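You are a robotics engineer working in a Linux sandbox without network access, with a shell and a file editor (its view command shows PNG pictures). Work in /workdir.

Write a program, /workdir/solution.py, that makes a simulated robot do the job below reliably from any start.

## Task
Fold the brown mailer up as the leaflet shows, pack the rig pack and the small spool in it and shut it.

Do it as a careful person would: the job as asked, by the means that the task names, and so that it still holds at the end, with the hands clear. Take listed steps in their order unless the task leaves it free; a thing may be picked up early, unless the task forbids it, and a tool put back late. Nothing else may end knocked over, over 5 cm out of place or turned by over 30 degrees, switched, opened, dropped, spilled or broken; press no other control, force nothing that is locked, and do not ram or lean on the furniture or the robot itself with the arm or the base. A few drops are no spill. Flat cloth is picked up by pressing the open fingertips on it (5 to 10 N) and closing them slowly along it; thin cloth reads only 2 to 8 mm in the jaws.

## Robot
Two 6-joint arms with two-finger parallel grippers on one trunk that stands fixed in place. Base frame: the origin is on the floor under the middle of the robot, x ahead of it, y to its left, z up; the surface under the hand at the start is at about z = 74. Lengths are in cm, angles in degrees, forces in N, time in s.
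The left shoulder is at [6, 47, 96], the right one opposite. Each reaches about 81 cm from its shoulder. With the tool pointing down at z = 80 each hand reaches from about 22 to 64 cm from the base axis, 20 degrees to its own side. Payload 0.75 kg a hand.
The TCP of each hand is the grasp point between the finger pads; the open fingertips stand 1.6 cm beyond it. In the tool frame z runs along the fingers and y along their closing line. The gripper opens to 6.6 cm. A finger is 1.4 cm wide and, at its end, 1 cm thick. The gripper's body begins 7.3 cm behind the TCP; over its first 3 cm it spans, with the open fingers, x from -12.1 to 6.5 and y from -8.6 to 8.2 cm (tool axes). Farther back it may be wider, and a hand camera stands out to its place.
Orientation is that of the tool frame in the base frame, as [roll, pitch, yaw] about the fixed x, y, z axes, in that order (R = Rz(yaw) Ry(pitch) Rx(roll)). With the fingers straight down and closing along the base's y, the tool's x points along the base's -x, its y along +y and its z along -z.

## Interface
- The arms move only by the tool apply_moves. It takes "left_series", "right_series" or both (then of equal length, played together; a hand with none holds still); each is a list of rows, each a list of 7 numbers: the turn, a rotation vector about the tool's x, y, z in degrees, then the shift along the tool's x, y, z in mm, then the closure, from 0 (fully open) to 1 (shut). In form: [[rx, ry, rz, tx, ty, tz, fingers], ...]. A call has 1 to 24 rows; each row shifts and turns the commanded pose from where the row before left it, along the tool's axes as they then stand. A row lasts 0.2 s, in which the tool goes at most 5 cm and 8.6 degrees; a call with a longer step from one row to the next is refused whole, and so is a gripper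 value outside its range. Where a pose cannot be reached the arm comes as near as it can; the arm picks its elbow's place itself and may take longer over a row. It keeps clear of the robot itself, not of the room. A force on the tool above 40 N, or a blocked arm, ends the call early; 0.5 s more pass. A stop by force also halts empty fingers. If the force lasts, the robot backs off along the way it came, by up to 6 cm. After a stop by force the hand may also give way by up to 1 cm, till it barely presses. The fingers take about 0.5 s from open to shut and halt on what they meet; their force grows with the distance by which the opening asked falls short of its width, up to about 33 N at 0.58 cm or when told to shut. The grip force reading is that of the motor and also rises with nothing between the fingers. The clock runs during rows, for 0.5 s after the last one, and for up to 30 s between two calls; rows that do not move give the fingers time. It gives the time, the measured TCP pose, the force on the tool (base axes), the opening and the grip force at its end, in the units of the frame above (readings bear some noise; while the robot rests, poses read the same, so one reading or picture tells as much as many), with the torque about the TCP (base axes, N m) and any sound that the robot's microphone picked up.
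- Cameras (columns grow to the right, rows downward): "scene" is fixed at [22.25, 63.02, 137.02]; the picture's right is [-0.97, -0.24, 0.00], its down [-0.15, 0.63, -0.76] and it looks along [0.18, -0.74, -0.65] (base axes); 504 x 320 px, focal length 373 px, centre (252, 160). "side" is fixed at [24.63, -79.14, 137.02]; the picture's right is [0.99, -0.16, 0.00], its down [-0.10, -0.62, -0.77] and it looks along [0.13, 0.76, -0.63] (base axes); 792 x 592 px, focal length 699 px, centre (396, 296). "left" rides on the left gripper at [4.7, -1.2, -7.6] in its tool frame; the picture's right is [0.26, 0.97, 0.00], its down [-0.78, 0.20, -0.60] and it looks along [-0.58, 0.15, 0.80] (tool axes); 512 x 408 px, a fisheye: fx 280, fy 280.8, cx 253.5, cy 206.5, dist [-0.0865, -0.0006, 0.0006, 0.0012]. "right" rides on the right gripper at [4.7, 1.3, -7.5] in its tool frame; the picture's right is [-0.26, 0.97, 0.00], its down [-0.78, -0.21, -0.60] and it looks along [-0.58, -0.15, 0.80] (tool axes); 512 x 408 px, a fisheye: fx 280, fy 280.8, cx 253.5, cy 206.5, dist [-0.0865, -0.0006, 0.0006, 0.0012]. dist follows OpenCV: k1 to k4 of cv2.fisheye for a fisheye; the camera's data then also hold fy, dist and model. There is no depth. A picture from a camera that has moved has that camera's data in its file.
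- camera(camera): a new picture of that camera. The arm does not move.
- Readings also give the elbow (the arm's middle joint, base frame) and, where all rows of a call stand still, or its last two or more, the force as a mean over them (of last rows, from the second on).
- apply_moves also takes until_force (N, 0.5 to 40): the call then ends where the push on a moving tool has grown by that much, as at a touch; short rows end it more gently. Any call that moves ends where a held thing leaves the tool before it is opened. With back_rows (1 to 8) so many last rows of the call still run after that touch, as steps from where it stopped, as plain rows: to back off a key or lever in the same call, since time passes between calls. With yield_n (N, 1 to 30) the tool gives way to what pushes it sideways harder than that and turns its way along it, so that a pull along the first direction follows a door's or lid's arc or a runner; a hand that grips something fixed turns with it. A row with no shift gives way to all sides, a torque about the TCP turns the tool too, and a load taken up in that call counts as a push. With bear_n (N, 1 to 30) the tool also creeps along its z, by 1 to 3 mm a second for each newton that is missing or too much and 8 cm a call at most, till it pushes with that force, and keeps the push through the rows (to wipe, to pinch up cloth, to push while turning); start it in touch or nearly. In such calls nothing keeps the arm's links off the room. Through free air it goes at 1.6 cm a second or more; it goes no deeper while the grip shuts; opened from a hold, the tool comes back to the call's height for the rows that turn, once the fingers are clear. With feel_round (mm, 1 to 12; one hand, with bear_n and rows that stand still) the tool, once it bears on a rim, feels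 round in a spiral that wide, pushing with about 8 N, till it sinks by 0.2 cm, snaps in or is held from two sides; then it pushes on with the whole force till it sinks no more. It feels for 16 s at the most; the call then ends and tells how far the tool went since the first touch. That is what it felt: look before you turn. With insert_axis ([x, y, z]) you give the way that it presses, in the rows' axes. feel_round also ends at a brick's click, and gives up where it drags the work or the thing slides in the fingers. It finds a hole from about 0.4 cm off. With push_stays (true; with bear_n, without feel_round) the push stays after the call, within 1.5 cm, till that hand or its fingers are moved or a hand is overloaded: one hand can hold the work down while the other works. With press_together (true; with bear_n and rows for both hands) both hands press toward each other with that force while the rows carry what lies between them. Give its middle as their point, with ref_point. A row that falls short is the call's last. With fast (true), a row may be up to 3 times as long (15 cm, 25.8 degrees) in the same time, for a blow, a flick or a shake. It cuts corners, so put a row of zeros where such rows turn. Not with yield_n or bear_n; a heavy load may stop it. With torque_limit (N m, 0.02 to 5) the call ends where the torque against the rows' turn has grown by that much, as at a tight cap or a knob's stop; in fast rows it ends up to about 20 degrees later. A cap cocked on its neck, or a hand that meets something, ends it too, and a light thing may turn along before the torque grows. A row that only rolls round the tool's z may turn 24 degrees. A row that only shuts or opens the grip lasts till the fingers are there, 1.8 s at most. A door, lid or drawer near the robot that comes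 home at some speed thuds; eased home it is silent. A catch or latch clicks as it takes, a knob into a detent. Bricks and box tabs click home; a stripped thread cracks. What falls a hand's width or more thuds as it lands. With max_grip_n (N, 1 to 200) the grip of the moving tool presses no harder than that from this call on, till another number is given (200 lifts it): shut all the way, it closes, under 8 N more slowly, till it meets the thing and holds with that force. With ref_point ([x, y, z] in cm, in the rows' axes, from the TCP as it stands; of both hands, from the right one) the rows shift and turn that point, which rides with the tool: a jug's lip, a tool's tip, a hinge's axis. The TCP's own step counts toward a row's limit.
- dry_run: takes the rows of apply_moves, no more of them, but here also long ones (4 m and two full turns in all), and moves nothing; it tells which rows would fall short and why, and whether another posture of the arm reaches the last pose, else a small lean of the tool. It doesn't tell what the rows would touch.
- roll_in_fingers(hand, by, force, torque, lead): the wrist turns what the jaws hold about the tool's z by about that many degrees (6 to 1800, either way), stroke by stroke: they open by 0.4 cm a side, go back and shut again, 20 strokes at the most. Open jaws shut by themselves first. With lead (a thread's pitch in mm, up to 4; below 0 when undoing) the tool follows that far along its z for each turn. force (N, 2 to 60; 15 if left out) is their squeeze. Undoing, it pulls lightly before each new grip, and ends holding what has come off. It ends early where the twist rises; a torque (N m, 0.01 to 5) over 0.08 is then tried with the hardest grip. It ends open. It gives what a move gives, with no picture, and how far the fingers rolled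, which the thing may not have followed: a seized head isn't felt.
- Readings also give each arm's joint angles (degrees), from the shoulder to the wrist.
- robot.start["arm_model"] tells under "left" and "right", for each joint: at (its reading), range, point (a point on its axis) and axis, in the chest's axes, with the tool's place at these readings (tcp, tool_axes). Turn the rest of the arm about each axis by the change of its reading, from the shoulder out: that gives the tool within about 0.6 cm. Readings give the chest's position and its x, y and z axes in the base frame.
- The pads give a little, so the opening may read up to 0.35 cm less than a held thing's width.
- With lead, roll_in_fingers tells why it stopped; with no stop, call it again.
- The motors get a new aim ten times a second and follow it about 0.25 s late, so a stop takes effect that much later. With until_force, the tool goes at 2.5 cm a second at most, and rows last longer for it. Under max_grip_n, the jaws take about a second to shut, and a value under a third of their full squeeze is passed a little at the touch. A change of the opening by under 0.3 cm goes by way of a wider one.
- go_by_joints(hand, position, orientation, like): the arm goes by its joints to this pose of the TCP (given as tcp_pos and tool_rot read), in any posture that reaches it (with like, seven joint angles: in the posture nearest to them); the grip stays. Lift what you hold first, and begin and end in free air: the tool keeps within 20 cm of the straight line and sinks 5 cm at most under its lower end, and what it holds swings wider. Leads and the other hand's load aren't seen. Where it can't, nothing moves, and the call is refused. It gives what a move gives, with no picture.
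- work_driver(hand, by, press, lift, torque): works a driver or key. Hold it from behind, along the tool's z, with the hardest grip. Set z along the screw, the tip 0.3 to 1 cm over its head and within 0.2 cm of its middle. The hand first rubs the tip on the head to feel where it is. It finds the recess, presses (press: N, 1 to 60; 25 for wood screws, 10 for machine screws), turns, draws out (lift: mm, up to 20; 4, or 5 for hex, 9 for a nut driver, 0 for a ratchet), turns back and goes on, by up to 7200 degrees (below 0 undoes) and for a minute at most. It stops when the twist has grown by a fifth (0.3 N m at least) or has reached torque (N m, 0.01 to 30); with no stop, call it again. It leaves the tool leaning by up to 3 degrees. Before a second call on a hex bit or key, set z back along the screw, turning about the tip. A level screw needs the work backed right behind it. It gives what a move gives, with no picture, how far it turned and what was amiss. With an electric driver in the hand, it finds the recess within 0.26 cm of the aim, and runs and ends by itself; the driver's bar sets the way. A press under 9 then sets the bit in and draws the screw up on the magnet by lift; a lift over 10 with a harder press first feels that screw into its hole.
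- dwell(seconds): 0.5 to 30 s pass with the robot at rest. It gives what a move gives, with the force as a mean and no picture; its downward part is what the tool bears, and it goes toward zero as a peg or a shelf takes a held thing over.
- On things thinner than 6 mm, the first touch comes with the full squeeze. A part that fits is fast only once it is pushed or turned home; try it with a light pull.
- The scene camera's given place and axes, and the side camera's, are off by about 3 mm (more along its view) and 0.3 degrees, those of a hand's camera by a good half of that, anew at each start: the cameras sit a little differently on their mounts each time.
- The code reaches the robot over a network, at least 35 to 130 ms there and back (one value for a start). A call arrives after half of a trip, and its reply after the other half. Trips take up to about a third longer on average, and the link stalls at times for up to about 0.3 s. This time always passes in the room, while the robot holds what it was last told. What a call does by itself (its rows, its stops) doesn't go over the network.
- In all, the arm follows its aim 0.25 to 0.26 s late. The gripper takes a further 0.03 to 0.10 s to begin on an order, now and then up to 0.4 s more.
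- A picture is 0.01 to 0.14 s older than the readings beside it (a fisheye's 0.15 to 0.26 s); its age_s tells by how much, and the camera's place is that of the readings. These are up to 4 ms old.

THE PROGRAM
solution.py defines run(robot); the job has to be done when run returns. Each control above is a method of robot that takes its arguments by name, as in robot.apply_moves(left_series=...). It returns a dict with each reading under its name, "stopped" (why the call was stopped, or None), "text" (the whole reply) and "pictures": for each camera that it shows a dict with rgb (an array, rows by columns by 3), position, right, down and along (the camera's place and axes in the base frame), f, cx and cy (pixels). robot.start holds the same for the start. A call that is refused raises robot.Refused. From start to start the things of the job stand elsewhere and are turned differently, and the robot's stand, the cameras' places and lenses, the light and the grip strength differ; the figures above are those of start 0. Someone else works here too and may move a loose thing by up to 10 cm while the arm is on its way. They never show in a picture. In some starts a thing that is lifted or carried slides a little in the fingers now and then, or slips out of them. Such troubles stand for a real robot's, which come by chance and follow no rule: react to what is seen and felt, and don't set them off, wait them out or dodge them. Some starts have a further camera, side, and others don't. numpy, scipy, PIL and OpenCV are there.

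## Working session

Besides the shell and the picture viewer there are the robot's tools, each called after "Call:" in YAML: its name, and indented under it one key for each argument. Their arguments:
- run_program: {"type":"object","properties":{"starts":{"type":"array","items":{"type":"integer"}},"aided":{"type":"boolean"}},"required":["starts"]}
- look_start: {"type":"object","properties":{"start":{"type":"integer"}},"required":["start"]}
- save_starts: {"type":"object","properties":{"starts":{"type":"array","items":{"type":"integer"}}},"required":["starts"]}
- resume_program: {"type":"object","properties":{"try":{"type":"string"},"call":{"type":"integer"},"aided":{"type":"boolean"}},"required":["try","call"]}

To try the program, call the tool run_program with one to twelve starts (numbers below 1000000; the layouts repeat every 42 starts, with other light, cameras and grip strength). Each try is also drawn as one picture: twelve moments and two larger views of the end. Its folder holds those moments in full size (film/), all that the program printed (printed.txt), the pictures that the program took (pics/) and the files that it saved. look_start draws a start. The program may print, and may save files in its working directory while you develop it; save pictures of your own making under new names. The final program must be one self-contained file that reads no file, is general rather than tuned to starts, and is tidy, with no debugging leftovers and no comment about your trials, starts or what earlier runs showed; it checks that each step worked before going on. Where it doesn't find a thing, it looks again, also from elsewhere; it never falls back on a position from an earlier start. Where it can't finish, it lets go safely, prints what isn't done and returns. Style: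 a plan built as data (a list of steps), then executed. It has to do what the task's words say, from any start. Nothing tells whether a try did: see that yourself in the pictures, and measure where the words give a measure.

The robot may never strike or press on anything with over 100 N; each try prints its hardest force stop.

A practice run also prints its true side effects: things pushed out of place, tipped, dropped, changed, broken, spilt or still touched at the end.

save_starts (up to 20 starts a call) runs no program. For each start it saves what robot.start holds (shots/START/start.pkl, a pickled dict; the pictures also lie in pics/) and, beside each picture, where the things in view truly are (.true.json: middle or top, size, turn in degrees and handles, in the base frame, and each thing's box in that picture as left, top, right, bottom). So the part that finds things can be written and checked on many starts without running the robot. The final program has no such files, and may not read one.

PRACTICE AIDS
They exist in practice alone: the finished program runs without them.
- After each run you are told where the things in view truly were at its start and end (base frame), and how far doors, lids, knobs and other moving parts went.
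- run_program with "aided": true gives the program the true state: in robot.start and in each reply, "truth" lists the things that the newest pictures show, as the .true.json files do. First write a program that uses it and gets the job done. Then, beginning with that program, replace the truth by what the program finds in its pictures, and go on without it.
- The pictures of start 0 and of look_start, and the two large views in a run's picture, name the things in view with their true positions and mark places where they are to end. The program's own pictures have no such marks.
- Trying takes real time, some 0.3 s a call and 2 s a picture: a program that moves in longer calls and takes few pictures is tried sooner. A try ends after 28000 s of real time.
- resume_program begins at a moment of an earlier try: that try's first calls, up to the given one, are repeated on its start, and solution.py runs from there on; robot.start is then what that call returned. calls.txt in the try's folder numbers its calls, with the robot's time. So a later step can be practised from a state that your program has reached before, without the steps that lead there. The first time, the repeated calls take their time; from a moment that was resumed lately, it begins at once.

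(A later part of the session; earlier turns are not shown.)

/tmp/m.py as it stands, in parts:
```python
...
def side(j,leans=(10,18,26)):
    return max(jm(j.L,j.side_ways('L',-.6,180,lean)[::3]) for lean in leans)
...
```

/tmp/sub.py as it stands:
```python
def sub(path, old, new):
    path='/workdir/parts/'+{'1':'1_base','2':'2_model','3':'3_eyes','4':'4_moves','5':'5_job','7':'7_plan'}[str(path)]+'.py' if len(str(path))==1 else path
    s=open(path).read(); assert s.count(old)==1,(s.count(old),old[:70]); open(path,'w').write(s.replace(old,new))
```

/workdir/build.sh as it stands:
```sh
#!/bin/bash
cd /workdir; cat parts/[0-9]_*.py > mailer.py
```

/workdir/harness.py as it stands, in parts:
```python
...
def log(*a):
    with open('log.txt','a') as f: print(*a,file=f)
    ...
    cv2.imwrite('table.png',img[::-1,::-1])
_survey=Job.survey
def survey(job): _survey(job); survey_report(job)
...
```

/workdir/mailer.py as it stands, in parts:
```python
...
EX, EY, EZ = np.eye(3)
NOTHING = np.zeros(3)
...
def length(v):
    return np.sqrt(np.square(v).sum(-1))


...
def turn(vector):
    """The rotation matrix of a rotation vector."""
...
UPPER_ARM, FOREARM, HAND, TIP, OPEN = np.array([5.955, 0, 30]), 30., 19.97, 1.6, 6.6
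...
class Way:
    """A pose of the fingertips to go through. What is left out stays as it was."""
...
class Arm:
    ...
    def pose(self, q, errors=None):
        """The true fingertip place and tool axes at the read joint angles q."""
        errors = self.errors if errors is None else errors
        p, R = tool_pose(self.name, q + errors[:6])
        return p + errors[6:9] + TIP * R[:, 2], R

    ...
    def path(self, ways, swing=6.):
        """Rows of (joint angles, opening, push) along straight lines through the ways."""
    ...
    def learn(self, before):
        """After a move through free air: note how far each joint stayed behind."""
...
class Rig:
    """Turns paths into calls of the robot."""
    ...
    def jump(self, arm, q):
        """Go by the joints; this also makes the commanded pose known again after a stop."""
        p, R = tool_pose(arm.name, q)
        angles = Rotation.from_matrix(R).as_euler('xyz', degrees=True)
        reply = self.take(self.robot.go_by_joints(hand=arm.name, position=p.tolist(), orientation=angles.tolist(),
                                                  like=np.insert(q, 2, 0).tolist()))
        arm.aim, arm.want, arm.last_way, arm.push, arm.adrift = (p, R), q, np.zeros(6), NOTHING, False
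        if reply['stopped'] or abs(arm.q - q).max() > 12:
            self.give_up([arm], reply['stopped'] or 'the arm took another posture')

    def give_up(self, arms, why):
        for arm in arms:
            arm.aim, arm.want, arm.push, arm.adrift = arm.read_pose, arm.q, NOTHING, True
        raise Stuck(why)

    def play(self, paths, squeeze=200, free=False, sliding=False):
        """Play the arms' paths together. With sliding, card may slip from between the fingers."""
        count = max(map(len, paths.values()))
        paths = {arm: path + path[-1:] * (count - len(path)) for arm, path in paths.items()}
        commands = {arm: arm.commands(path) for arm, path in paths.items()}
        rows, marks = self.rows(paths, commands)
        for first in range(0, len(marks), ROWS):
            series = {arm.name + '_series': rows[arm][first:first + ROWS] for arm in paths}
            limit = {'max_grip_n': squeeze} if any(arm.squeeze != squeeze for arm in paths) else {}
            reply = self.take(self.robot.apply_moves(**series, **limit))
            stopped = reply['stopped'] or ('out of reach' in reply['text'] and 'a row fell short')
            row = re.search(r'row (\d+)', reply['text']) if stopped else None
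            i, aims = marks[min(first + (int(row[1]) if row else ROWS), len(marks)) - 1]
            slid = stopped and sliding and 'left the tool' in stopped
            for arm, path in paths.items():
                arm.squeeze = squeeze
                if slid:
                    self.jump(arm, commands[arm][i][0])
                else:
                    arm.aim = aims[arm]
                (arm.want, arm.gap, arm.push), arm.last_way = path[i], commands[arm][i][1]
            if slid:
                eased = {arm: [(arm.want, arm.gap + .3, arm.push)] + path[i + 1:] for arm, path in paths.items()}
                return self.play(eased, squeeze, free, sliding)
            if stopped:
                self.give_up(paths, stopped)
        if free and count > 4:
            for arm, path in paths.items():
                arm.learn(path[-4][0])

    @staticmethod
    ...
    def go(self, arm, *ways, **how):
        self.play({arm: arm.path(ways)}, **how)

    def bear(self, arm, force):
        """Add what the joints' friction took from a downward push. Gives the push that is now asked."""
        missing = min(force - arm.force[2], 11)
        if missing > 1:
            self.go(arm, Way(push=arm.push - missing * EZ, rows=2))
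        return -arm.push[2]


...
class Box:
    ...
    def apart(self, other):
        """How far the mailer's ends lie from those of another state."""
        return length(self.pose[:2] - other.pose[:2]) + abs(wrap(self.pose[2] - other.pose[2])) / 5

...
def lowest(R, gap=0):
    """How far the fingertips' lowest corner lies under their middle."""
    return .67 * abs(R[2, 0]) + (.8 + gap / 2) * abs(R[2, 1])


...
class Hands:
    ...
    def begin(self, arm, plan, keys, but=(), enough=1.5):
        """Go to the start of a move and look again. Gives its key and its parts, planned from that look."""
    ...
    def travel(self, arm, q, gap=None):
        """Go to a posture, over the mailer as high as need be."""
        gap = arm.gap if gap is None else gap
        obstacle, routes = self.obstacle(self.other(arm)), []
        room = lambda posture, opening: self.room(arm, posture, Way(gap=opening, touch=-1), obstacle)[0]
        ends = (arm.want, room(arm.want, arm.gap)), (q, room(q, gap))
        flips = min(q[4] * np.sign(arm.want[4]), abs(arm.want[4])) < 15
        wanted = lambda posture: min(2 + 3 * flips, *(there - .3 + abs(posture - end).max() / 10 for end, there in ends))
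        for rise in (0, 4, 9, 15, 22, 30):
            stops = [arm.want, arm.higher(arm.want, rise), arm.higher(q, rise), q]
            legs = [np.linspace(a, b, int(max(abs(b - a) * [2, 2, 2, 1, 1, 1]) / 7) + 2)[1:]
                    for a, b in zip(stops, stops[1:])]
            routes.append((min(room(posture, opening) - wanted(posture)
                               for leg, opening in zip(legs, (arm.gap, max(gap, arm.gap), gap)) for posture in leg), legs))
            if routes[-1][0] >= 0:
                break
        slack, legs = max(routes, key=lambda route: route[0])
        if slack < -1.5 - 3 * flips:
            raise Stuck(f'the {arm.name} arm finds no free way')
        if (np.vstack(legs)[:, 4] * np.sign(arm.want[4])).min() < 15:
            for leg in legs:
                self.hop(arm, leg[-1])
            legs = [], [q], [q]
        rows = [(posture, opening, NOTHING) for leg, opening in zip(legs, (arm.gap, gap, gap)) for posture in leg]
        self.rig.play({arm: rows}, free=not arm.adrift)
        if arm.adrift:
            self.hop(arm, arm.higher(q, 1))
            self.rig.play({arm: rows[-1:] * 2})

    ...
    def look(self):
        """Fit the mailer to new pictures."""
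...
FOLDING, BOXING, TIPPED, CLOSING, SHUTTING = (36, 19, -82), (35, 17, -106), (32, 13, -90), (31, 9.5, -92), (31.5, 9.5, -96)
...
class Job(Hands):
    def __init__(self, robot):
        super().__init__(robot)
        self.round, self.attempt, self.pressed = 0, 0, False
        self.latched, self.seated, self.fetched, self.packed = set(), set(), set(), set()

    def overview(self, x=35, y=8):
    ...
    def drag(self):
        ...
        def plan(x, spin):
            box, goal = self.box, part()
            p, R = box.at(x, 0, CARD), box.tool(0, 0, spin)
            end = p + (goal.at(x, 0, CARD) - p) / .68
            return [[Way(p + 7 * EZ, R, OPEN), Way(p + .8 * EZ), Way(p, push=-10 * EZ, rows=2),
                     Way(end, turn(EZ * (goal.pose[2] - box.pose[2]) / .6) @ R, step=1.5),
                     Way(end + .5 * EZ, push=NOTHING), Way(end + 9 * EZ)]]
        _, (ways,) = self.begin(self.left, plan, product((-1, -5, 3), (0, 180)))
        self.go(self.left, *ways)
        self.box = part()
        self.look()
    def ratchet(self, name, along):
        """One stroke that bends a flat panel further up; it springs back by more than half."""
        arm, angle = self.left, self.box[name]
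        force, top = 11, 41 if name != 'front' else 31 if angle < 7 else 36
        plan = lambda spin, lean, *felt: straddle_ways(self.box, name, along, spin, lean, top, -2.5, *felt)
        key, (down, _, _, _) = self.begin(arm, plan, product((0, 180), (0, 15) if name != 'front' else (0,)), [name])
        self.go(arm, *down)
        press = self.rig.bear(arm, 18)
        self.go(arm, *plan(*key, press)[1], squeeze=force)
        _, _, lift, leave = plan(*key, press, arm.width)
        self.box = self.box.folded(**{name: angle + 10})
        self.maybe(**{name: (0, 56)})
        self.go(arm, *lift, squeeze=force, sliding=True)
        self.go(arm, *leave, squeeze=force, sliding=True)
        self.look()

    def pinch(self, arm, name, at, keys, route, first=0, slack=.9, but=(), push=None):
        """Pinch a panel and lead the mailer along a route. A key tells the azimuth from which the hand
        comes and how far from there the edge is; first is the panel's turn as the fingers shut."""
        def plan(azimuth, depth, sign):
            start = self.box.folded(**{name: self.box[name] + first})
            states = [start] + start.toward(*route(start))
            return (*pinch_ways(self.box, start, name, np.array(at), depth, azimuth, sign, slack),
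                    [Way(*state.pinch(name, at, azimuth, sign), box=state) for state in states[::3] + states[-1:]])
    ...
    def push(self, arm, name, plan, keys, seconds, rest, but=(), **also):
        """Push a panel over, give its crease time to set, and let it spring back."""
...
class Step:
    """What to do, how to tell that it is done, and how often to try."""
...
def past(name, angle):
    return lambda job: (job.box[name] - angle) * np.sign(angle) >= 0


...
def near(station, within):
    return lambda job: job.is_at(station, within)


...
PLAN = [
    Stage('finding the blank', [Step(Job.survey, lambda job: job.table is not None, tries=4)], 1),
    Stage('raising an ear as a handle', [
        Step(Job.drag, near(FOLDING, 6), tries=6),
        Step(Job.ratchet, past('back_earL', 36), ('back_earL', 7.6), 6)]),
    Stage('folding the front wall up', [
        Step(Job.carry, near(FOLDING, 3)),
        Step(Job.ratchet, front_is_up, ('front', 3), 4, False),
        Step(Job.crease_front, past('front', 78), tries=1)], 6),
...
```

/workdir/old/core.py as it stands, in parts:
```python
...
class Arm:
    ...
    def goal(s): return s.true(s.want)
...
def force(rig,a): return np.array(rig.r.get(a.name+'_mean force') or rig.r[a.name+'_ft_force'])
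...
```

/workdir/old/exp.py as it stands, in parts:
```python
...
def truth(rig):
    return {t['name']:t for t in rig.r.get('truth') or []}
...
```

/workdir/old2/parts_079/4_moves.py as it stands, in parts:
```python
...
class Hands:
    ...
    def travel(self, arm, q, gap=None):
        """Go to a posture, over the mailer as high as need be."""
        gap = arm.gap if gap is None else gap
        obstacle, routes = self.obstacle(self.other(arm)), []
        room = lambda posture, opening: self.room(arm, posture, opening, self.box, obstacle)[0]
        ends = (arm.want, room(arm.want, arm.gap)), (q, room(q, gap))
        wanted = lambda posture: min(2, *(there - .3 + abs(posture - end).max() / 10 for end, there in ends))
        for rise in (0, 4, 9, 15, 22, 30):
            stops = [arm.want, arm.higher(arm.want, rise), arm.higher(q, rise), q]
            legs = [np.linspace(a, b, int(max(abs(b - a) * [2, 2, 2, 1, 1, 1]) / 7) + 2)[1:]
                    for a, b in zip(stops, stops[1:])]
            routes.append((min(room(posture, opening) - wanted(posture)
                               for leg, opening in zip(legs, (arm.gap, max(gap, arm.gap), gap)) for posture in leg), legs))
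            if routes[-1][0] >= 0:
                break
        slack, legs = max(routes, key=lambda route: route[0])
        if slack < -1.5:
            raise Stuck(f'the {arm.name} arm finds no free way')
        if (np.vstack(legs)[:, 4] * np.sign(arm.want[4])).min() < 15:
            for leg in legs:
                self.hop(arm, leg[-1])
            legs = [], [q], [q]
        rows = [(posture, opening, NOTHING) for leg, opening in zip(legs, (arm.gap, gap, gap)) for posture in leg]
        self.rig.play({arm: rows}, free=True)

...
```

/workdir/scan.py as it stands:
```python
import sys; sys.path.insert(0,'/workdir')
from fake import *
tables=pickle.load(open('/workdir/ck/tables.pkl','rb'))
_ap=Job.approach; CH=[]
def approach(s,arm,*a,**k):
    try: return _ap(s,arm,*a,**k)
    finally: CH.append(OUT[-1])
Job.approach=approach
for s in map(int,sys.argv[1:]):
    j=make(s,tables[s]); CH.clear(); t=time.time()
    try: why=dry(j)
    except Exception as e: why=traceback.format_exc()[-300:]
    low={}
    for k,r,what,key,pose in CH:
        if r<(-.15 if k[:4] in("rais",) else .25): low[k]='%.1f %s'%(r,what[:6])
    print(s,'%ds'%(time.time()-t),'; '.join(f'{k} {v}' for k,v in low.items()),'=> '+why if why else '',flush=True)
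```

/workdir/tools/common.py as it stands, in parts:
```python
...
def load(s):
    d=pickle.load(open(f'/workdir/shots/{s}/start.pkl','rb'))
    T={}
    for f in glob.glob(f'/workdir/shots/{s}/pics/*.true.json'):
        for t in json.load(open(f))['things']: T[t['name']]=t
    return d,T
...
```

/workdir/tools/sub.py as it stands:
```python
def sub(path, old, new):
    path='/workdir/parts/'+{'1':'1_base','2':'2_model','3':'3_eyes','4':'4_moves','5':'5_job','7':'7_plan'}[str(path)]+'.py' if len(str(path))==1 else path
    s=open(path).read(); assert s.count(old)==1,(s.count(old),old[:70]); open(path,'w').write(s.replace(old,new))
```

```bash
cd /workdir && ls runs/086_start52 | grep -v look_ ; sed -n 30,48p runs/086_start52/calls.txt | cut -c1-250; head -8 runs/086_start52/log.txt; head -8 runs/086_start45/log.txt; grep -c side runs/08[456]*/log.txt
```

```text
calls.txt
film
film.png
log.txt
pics
printed.txt
solution.py
table.png
30 69.4 s camera
31 69.6 s camera
32 74.8 s apply_moves
33 74.8 s camera
34 74.9 s camera
35 75.0 s camera
36 79.1 s apply_moves
37 79.2 s camera
38 79.2 s camera
39 79.4 s camera
40 82.1 s apply_moves
41 82.2 s camera
42 82.3 s camera
43 82.5 s camera
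44 86.5 s apply_moves
45 86.5 s camera
46 86.6 s camera
47 86.7 s camera
48 89.4 s apply_moves
survey c0
    blank off [0.5 0.1 0. ]
    scene 1 [-0.   0.  -0.1  0.   0.   0.1] rms [0.02, 0.02, 0.04, 0.01, 0.06, 0.05]
    right 7 [ 0.2 -0.2 -0.1 -0.3 -2.1  2.1 -0.2  0.  -0.2  0.  -0.  -0. ] rms [0.08, 0.05, 0.02, 0.08, 0.26, 0.06]
    left 7 [-0.2 -0.  -0.7  0.8 -0.2 -2.5  0.2  0.3 -0.1  0.  -0.1 -0.1] rms [0.07, 0.06, 0.06, 0.15, 0.21, 0.1]
    side 1 [ 0.  -0.1  0.2  0.1 -0.1 -0.1] rms [0.03, 0.06, 0.09, 0.04, 0.08, 0.01]
drag c31
    3,180 
survey c0
    blank off [0.  0.2 0. ]
    scene 1 [ 0.5 -0.5 -0.1  0.  -0.  -0.1] rms [0.01, 0.03, 0.03, 0.07, 0.08, 0.02]
    right 7 [-0.4 -0.1 -0.3  1.3 -1.1  4.3 -0.5  0.1 -0.2 -0.  -0.1 -0. ] rms [0.17, 0.11, 0.04, 0.15, 0.29, 0.16]
    left 7 [-0.1 -0.2  0.3 -0.9  0.3  0.2 -0.   0.1  0.1  0.1 -0.1 -0. ] rms [0.07, 0.03, 0.05, 0.15, 0.08, 0.15]
    side 1 [-0.2  0.4 -0.   0.   0.   0. ] rms [0.0, 0.0, 0.01, 0.03, 0.02, 0.0]
drag c30
    3,180 
runs/084_start42/log.txt:1
runs/084_start44/log.txt:1
runs/084_start49/log.txt:2
runs/084_start53/log.txt:2
runs/085_start43/log.txt:1
runs/085_start46/log.txt:1
runs/085_start48/log.txt:2
runs/085_start50/log.txt:3
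runs/086_start45/log.txt:1
runs/086_start51/log.txt:3
runs/086_start52/log.txt:1
runs/086_start57/log.txt:1
```

View /workdir/runs/086_start52/film.png

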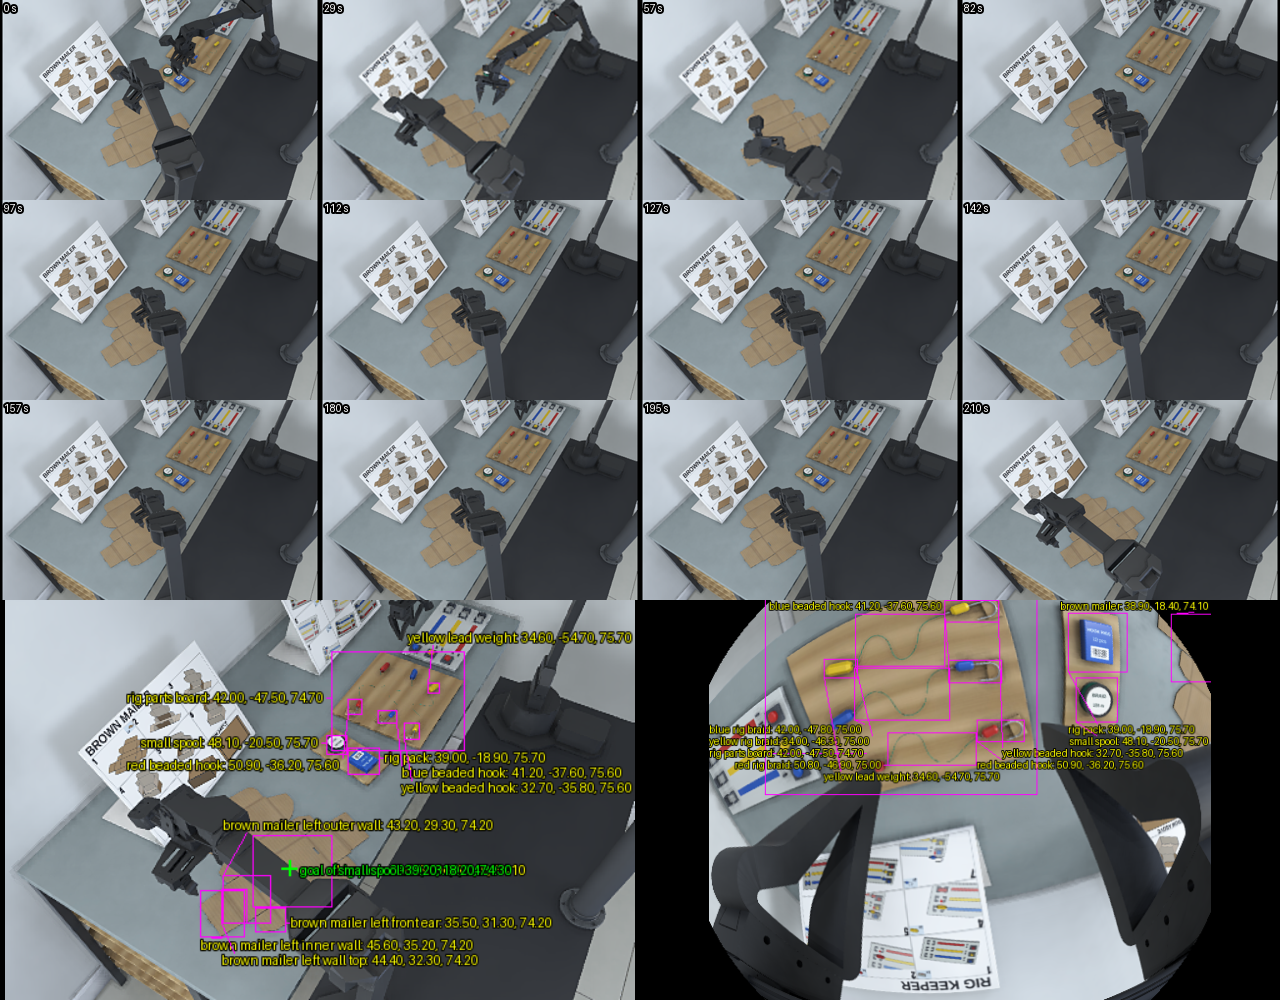

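```bash
cd /workdir && ls runs/086_start52/pics | sed -n '1,4p;40,46p'; python - <<'E'
import cv2,numpy as np,glob
a=cv2.imread('runs/086_start52/table.png'); a=cv2.resize(a,None,fx=3,fy=3,interpolation=0)
f=sorted(glob.glob('runs/086_start52/pics/*side.png'))[-1]; b=cv2.imread(f); print(f)
b=cv2.resize(b,(int(b.shape[1]*a.shape[0]/b.shape[0]),a.shape[0]))
cv2.imwrite('/tmp/m.png',np.hstack([a,b]))
E
sed -n 390,446p parts/3_eyes.py
```

```text
000_left.json
000_left.png
000_right.json
000_right.png
043_scene.png
044_side.json
044_side.png
045_left.json
045_left.png
047_scene.json
047_scene.png
runs/086_start52/pics/184_side.png
class Table:
    """What stands on the table: the boards, which are low, and the leaflet, which leans away."""
    CORNER, CELL, CELLS = np.array([10., -50]), .5, (160, 220)

    def __init__(self, views, blank):
        cells = np.moveaxis(np.indices(self.CELLS), 0, -1) * self.CELL + self.CORNER
        points = np.dstack([cells, np.full(self.CELLS, TABLE)])
        bare, wood = np.zeros(self.CELLS), np.zeros(self.CELLS)
        for view in views:
            eye = view.place.position
            past_stand = eye[0] + (cells[..., 0] - eye[0]) * (eye[2] - 84) / (eye[2] - TABLE) > 19
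            steep = -unit(points - eye)[..., 2]
            weight = (view.coarse_at(view.hidden.astype(np.float32), points, 1) < .1) * past_stand * steep**2 * (steep > .3)
            pixels = view.pixels(points).astype(np.float32)
            brown, light = (cv2.remap(image, pixels, None, cv2.INTER_LINEAR) for image in (view.brown, view.light))
            plain = (abs(brown) < .035) & (abs(light + .08) < .37)
            bare += weight * np.where(plain, 1.5, -1. * (light > -.45))
            wood += weight * np.where(brown > .07, 1, -1. * (light > -.45))
        under = beyond(((points.reshape(-1, 3) - blank.origin) @ blank.R)[None]).min(0).reshape(self.CELLS) < 1.2
        free = self.opened(~self.opened(~(bare > 0) & ~under, 1.5), 2.5)
        boards = np.zeros(self.CELLS, np.uint8)
        labels, count = ndimage.label(self.opened((wood > 0) & ~under, 1))
        for piece in (labels == i + 1 for i in range(count)):
            hull = cv2.fillConvexPoly(np.zeros_like(boards), cv2.convexHull(cv2.findNonZero(piece.astype(np.uint8))), 1)
            if piece.sum() > 60 and cells[piece][:, 0].mean() < 65 and free[abs(self.away(hull) - 2.5) < 1].mean() > .3:
                boards |= hull
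        ahead = cells - blank.pose[:2]
        leaflet = ~free & (self.away(boards) > 1) & (ahead[..., 0] > np.maximum(12, .8 * abs(ahead[..., 1])))
        self.to_board, self.to_leaflet = self.away(boards), self.away(self.opened(leaflet, 5))
        self.to_edge = self.away(~free & (self.to_board > 2))

    def away(self, mask):
        return ndimage.distance_transform_edt(mask == 0) * self.CELL if mask.any() else np.full(self.CELLS, 99.)

    def opened(self, mask, width):
        return self.away(self.away(~mask) > width / 2) <= width / 2

    def at(self, grid, points):
        i, j = np.clip(np.rint((points[..., :2] - self.CORNER) / self.CELL).astype(int), 0, np.array(self.CELLS) - 1).T
        return grid[i, j].T

    def room(self, points, boards=2.7):
        """The least distance from the points to the leaflet and to what lies on the boards."""
        height = points[:, 2] - TABLE
        return min((self.at(self.to_leaflet, points) + .25 * height - .5).min(),
                   np.maximum(self.at(self.to_board, points) - .5, height - boards).min())

    def room_to_lie(self, rim):
        """The same for the mailer, whose base also has to stay on the table."""
        return min(self.room(rim), off_stand(rim), self.at(self.to_edge, rim[:16]).min())


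THICK, BOARD = 1.7, .9
AROUND = np.array([heading(azimuth) for azimuth in range(0, 360, 15)])


@dataclass
```

View /tmp/m.png

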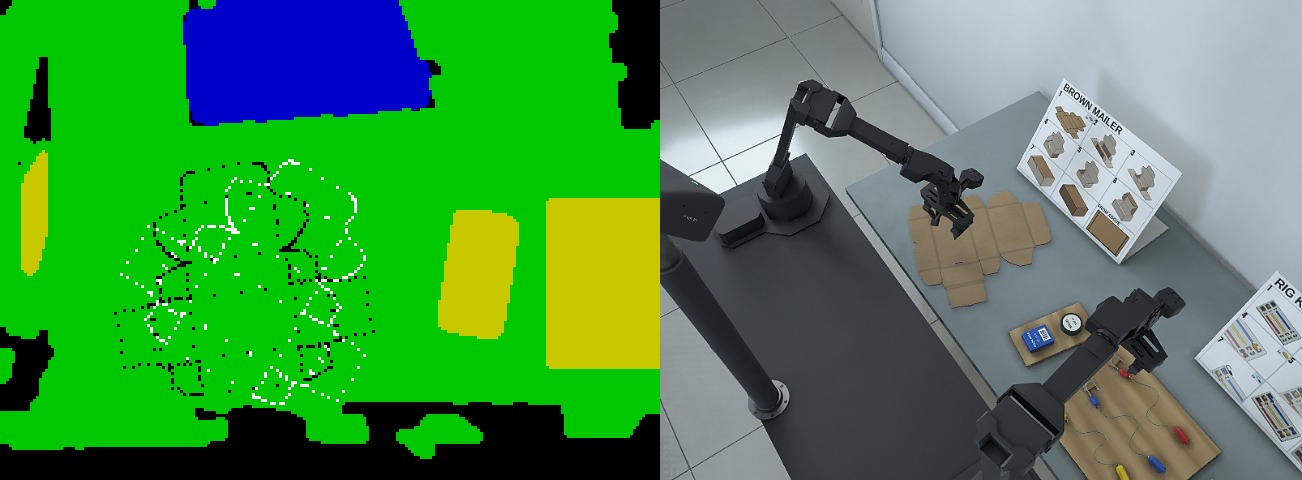

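```bash
cd /workdir && cat > /tmp/f.py <<'E'
import sys,glob,pickle; sys.path.insert(0,'/workdir')
from harness import *
for d in sorted(glob.glob('runs/08[3456]_*')):
    for f in sorted(glob.glob(d+'/look_*.pkl')):
        L=pickle.load(open(f,'rb'))
        if L['step']=='crease_front' and 'flap' in L['grips']:
            a=L['arms']['right']; p,R=a.pose(a.q); w=a.pose(a.want)[0]; t=L['true']
            print(d[5:],f[-7:-4],'F',a.force,'push %.0f'%-a.push[2],'low %.2f'%(p[2]-lowest(R)-74.3),'off',(p-w),'box',t and t[0],t and '%.0f'%t[1]['front'])
E
OMP_NUM_THREADS=1 python /tmp/f.py; for d in runs/08[3456]_*; do echo -n "$d "; awk '/^ratchet front/{f=1;printf " R"} /^crease/{f=1;printf " C"} /^raise_back/{exit} f&&/front=/{match($0,/ front=[0-9]+/);printf "%s",substr($0,RSTART+7,RLENGTH-7)} f&&/stop/{printf "!"}' $d/log.txt; echo; done
```

```text
083_start0 114 F [-0.3  2.  20.4] push 26 low -0.14 off [-0.1 -0.2 -0.1] box [ 38.  17. -86.] 28
083_start0 121 F [-2.6 -2.9 23.7] push 26 low -0.18 off [ 0.  -0.4 -0.2] box [ 38.3  17.  -86. ] 87
083_start11 131 F [-1.3 -0.3 18.3] push 25 low -0.28 off [-0.2 -0.2 -0.3] box [ 38.8  18.6 -83. ] 25
083_start11 138 F [-0.1 -1.1 19.1] push 25 low -0.30 off [-0.2 -0.2 -0.3] box [ 38.8  18.6 -83. ] 87
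083_start21 128 F [-1.4  1.3 20.1] push 22 low -0.13 off [-0.  -0.3 -0.1] box [ 38.2  19.1 -81. ] 38
083_start21 135 F [-1.3 -1.1 21.8] push 22 low -0.10 off [ 0.2 -0.4 -0.1] box [ 38.4  19.  -81. ] 90
083_start5 110 F [ 1.4  1.8 19.6] push 26 low -0.32 off [-0.3 -0.1 -0.3] box [ 37.3  18.4 -82. ] 35
083_start5 117 F [-0.2  0.4 19.2] push 26 low -0.33 off [-0.3 -0.1 -0.3] box [ 37.3  18.4 -82. ] 89
084_start42 151 F [-2.4 -1.  19.7] push 25 low -0.25 off [-0.2 -0.3 -0.3] box [ 38.8  18.4 -82. ] 35
084_start42 158 F [-1.  -1.3 20.3] push 25 low -0.26 off [-0.  -0.3 -0.3] box [ 39.1  18.4 -82. ] 90
084_start44 137 F [-1.4 -1.5 17.7] push 23 low -0.12 off [-0.  -0.3 -0.1] box [ 39.1  18.2 -83. ] 35
084_start44 144 F [-2.5 -2.4 18.3] push 23 low -0.13 off [-0.  -0.3 -0.1] box [ 39.2  18.3 -83. ] 87
084_start49 130 F [-1.   0.1 18.6] push 26 low -0.16 off [-0.1 -0.2 -0.2] box [ 38.8  18.6 -81. ] 12
084_start49 137 F [-0.5  0.5 20.2] push 26 low -0.18 off [-0.1 -0.2 -0.2] box [ 38.8  18.5 -81. ] 88
084_start53 120 F [-3.2 -2.6 19.5] push 26 low -0.29 off [-0.  -0.3 -0.3] box [ 37.3  18.3 -82. ] 28
084_start53 127 F [-1.6 -1.4 20.5] push 26 low -0.30 off [ 0.  -0.3 -0.3] box [ 37.4  18.3 -82. ] 89
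085_start43 177 F [-0.2 -0.2 21. ] push 24 low -0.38 off [ 0.2 -0.5 -0.4] box [ 37.3  18.4 -82. ] 28
085_start43 184 F [-2.4 -1.5 20.6] push 24 low -0.39 off [ 0.2 -0.5 -0.4] box [ 37.4  18.5 -82. ] 90
085_start46 126 F [-2.7 -2.4 20.9] push 25 low -0.03 off [-0.1 -0.2 -0. ] box [ 38.   18.7 -81. ] 33
085_start46 133 F [-1.  -1.  21.2] push 25 low -0.05 off [-0.1 -0.2 -0. ] box [ 38.   18.7 -81. ] 88
085_start48 118 F [ 0.7  0.5 18.3] push 24 low -0.26 off [-0.2 -0.2 -0.3] box [ 38.1  18.3 -82. ] 31
085_start48 125 F [-0.2 -0.2 17.6] push 24 low -0.28 off [-0.2 -0.2 -0.3] box [ 38.1  18.3 -82. ] 88
085_start50 183 F [-1.8  1.  19.6] push 26 low -0.32 off [-0.1 -0.4 -0.3] box [ 37.3  18.4 -82. ] 35
085_start50 190 F [-2.   0.2 20.7] push 26 low -0.34 off [-0.1 -0.4 -0.4] box [ 37.4  18.4 -82. ] 89
086_start45 132 F [ 0.5 -0.1 20.6] push 26 low -0.13 off [ 0.1 -0.3 -0.1] box [ 38.2  18.3 -82. ] 4
086_start45 180 F [ 0.7 -0.8  2.9] push 29 low 0.08 off [ 0.2 -0.2  0.1] box [ 39.8  18.3 -81. ] 27
086_start45 187 F [ 0.7 -0.7  3.5] push 29 low 0.07 off [ 0.6 -0.4  0.1] box [ 44.6  18.5 -94. ] 70
086_start45 212 F [ 0.5 -0.8  0.8] push 29 low 0.25 off [ 0.1 -0.4  0.2] box [ 36.1  19.  -83. ] 69
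086_start45 219 F [ 0.4 -1.1  3.2] push 29 low 0.08 off [ 0.2 -0.5  0.1] box [ 44.4  20.1 -86. ] 53
086_start51 129 F [-0.3 -1.3 20.1] push 28 low -0.09 off [-0.1 -0.3 -0.1] box [ 41.3  19.  -79. ] 4
086_start51 136 F [-0.5 -0.9 20.9] push 28 low -0.11 off [-0.1 -0.3 -0.1] box [ 41.3  19.  -79. ] 4
086_start51 209 F [ 0.1  2.2 20.8] push 25 low -0.08 off [-0.1 -0.1 -0.1] box [ 40.8  18.7 -82. ] 26
086_start51 216 F [ 0.  -0.6 21.2] push 25 low -0.11 off [-0.1 -0.1 -0.1] box [ 41.1  18.7 -83. ] 88
086_start57 106 F [ 2.2  3.1 20. ] push 27 low -0.20 off [-0.2 -0.2 -0.2] box [ 37.5  18.9 -82. ] 28
086_start57 113 F [-0.6 -0.1 21.2] push 27 low -0.21 off [-0.2 -0.2 -0.2] box [ 37.5  18.9 -82. ] 88
runs/083_start0  R14 R18 R28 C87
runs/083_start11  R R4 R14 R25 C87
runs/083_start21  R8 R18 R28 R38 C90
runs/083_start5  R14 R25 R35 C89
runs/084_start42  R12 R! R25 R35 C90!
runs/084_start44  R14 R17 R26 R35 C87
runs/084_start49  R R R R12 C88
runs/084_start53  R!7 R18 R28 C89
runs/085_start43  R!7 R17 R28 C90
runs/085_start46  R10 R23 R33 C88
runs/085_start48  R12 R24 R31 C88
runs/085_start50  R R R R C R10 R24 R35 C89
runs/086_start45  R R4 R R! C! R15 R27 C70 C53
runs/086_start51  R4 R R R C R R6 R15 R26 C88
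runs/086_start52 
runs/086_start57  R15 R28 C88
```

```bash
cd /workdir && for d in runs/08[3456]_*; do echo -n "${d:5} "; awk '/^ratchet front/{f=1;printf " |"} /^ratchet back/{f=2;printf " e"} /^crease/{f=0;printf " C"} /^carry/{f=0;printf " c"} /^raise_back/{exit} f&&/^    [0-9]+,[0-9]+ /{printf "(%s)",$1} f==1&&/ front=/{match($0,/ front=[0-9]+/);printf "%s",substr($0,RSTART+7,RLENGTH-7)} f==2&&/ beL=/{match($0,/ beL=[0-9]+/);printf "%s",substr($0,RSTART+5,RLENGTH-5)} f&&/stop/{printf "!"} f==1&&/@[0-9]+ [0-9.]+,/{printf "@%s",substr($2,1,4)}' $d/log.txt; echo; done; grep -h "^    left" runs/08[3456]_*/log.txt | cut -c1-80
```

```text
083_start0  e(180,0)23 e(180,0)40 |(0,0)14 |(0,0)18@37.1 |(0,0)28@38.0 C c
083_start11  e(180,0)23 e(180,0)40 c |(0,0) |(0,0)4@36.9 |(0,0)14 |(0,0)25@38.7 C
083_start21  e(180,0)!22 e(180,0)45 c |(0,0)8 |(0,0)18@36.8 |(0,0)28@37.7 |(0,0)38 C
083_start5  e(180,0)23 e(180,0)40 c |(0,0)14 |(0,0)25@36.8 |(0,0)35 C
084_start42  e(180,0) e(180,0)24 e(180,0)40 c |(0,0)12 |(0,0)! |(0,0)25@37.5 |(0,0)35@38.8 C c
084_start44  e(180,0)24 e(180,0)41 c |(0,0)14 |(0,0)17@36.6 |(0,0)26@37.8 |(0,0)35@39.2 C c
084_start49  e(180,0)24 e(180,0)40 c |(0,0) |(0,0)@37.5 |(0,0)@38.3 |(0,0)12 C c
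084_start53  e(180,0)23 e(180,0)40 c |(0,0)!7 |(0,0)18@36.8 |(0,0)28 C
085_start43  e(180,0)24 e(180,0)40 c |(0,0)!7 |(0,0)17 |(0,0)28@37.3 C
085_start46  e(180,0)22 e(180,0)38 c |(0,0)10 |(0,0)23@37.1 |(0,0)33@38.0 C
085_start48  e(180,0)24 e(180,0)41 c |(0,0)12 |(0,0)24@37.5 |(0,0)31@38.1 C
085_start50  e(180,0)22 e(180,0)40 c |(0,0) |(0,0) |(0,0) |(0,0) C |(0,0)10@36.2 |(180,0)24 |(180,0)35@37.3 C
086_start45  e(180,0)23 e(180,0)39 c |(0,0)@36.5 |(0,0)4@37.3 |(0,0)@38.5 |(0,0)! C |(180,0)15 |(180,0)27@39.8 C c C
086_start51  e(180,0)24 e(180,0)41 c |(0,0)4@37.1 |(0,0)@38.5 |(0,0)@39.9 |(0,0)@41.3 C c |(0,0)@36.5 |(0,0)6@37.8 |(0,0)15@39.1 |(0,0)26@40.8 C c
086_start52 
086_start57  e(180,0)23 e(180,0)41 c |(0,0)15 |(0,0)28@37.5 C
    left 7 [ 0.  -0.3  0.2 -1.4 -0.5  0.9 -0.2 -0.  -0.1 -0.  -0.  -0.1] rms [0.
    left 7 [-0.1 -0.   0.2  0.   0.9  0.7  0.6  0.   0.1  0.1 -0.  -0.1] rms [0.
    left 7 [-0.6 -0.3 -0.3  2.3 -2.2 -1.7 -0.4  0.2 -0.  -0.  -0.  -0.2] rms [0.
    left 7 [-0.8 -0.4 -0.4  3.5 -0.8 -0.9 -0.3  0.  -0.2 -0.4 -0.   0.2] rms [0.
    left 7 [ 0.3 -0.1  0.1 -1.2 -0.5  1.2 -0.3 -0.1 -0.  -0.   0.3 -0.1] rms [0.
    left 7 [ 0.3 -0.1 -0.3 -1.1 -0.  -0.6  0.   0.1 -0.1 -0.1  0.2 -0. ] rms [0.
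    left 7 [-0.3  0.1  0.1  0.8  1.6  0.6  0.4 -0.   0.1  0.   0.1 -0. ] rms [0.
    left 7 [-0.1 -0.1  0.1 -0.1  0.9  0.7  0.3 -0.2  0.2 -0.  -0.  -0.2] rms [0.
    left 7 [-0.8 -0.3  0.3  2.2 -0.7 -4.7  0.1  0.4 -0.1 -0.1  0.2  0. ] rms [0.
    left 7 [ 0.7  0.  -0.2 -1.2  2.5  0.5  0.7  0.2  0.1  0.1 -0.2 -0.2] rms [0.
    left 7 [ 0.4 -0.1 -0.1 -1.8  0.4 -0.6  0.  -0.2 -0.1  0.  -0.1 -0.2] rms [0.
    left 7 [-1.1 -0.6 -0.6  5.5  3.6 -0.   1.2  0.2 -0.4 -0.2  0.2  0. ] rms [0.
    left 7 [-0.1 -0.2  0.3 -0.9  0.3  0.2 -0.   0.1  0.1  0.1 -0.1 -0. ] rms [0.
    left 7 [ 1.1 -0.2  0.5 -3.   0.7 -2.6  0.3 -0.   0.1 -0.1  0.1 -0.1] rms [0.
    left 7 [-0.2 -0.  -0.7  0.8 -0.2 -2.5  0.2  0.3 -0.1  0.  -0.1 -0.1] rms [0.
    left 7 [ 0.  -0.2  0.1 -0.7 -1.5  0.9  0.1  0.1 -0.   0.1 -0.  -0.1] rms [0.
```

```bash
cd /workdir && cat > /tmp/e.py <<'E'
from sub import sub
sub(1,"""    def give_up(self, arms, why):
        for arm in arms:
""","""    def give_up(self, why):
        for arm in self.arms.values():
""")
sub(1,"self.give_up([arm], reply","self.give_up(reply")
sub(1,"self.give_up(paths, stopped)","self.give_up(stopped)")
sub(1,"""        if free and count > 4:
            for arm, path in paths.items():
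                arm.learn(path[-4][0])
""","""        for arm, path in paths.items() if free else ():
            arm.adrift |= length(arm.pose(arm.q)[0] - arm.pose(arm.want)[0]) > 1.3
            if count > 4 and not arm.adrift:
                arm.learn(path[-4][0])
""")
sub(4,"self.rig.play({arm: rows}, free=not arm.adrift)","self.rig.play({arm: rows}, free=True)")
sub(5,"""            return [[Way(p + 7 * EZ, R, OPEN), Way(p + .8 * EZ), Way(p, push=-10 * EZ, rows=2),
                     Way(end, turn(EZ * (goal.pose[2] - box.pose[2]) / .6) @ R, step=1.5),
                     Way(end + .5 * EZ, push=NOTHING), Way(end + 9 * EZ)]]
        _, (ways,) = self.begin(self.left, plan, product((-1, -5, 3), (0, 180)))
        self.go(self.left, *ways)
""","""            return ([Way(p + 7 * EZ, R, OPEN), Way(p + .8 * EZ), Way(p, push=-12 * EZ, rows=2)],
                    [Way(end, turn(EZ * (goal.pose[2] - box.pose[2]) / .6) @ R, step=1.5),
                     Way(end + .5 * EZ, push=NOTHING), Way(end + 9 * EZ)])
        _, (down, along) = self.begin(self.left, plan, product((-1, -5, 3), (0, 180)))
        self.go(self.left, *down)
        self.rig.bear(self.left, 12)
        self.go(self.left, *along)
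""")
sub(5,'''        """One stroke that bends a flat panel further up; it springs back by more than half."""''',
'''        """One stroke that bends a flat panel further up; it springs back by more than half. After a stroke
        that only slid the blank, the inner finger is set lower; after one that missed the edge, the outer one."""''')
sub(5,"name, along, spin, lean, top, -2.5, *felt)","name, along, spin, lean, top, self.tilts[name], *felt)")
sub(5,"""        _, _, lift, leave = plan(*key, press, arm.width)
        self.box =""","""        before, (_, _, lift, leave) = self.box, plan(*key, press, arm.width)
        self.box =""")
sub(5,"""        self.go(arm, *leave, squeeze=force, sliding=True)
        self.look()
""","""        self.go(arm, *leave, squeeze=force, sliding=True)
        self.look()
        if self.box[name] < angle + 5 < 20:
            self.tilts[name] = np.clip(self.tilts[name] + (.8 if self.box.apart(before) > .7 else -.6), -4, -.5)
""")
sub(5,"""        self.round, self.attempt, self.pressed = 0, 0, False
""","""        self.round, self.attempt, self.pressed = 0, 0, False
        self.tilts = {'back_earL': -2.5, 'front': -2.3}
""")
sub(7,"Step(Job.drag, near(FOLDING, 6), tries=6),","Step(Job.drag, near(FOLDING, 6), tries=4, needed=False),")
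sub(7,"""        Step(Job.ratchet, front_is_up, ('front', 3), 4, False),""","""        Step(Job.ratchet, past('front', 11), ('front', 3), 4),
        Step(Job.ratchet, front_is_up, ('front', 3), 3, False),""")
sub('harness.py',"""_survey=Job.survey""","""_sw=mailer.straddle_ways; _go=Rig.go
def rgo(s,arm,*ways,**how):
    rb=s.robot; k=getattr(getattr(rb,'job',None),'key','')
    r=_go(s,arm,*ways,**how)
    if k[:4] in('ratc','drag') and 'ratchet' in TRACE2:
        t=rb.truth.get('brown mailer front wall' if 'front' in k else 'brown mailer left back ear',{}); m=rb.truth['brown mailer']['centre']
        log('    [%s%d %s w%.2f/%.2f a%.0f x%.1f]'%('t%.1f '%rb.job.tilts['front'] if 'front' in k and len(ways)==3 else '',-arm.push[2],'%d,%d'%tuple((arm.force@rb.job.box.R)[1:]),arm.width,arm.gap,t.get('now',-1),m[0]))
    return r
TRACE2=[]
if Rig.__name__=='Rig': Rig.go=rgo
_survey=Job.survey""")
E
PYTHONPATH=tools python /tmp/e.py && ./build.sh; grep -n "give_up" mailer.py; OMP_NUM_THREADS=1 python scan.py 10 3
cat > solution.py <<'E'
import sys; sys.path.insert(0,'/workdir')
from harness import *
def run(robot):
    for st in PLAN: st.rounds=min(st.rounds,2)
    TRACE2.append('ratchet')
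    go(robot,truth='rescue',stop=3)
E
```

```text
283:            self.give_up(reply['stopped'] or 'the arm took another posture')
285:    def give_up(self, why):
315:                self.give_up(stopped)
10 25s  
3 26s crease_front 0.1 stand 
```

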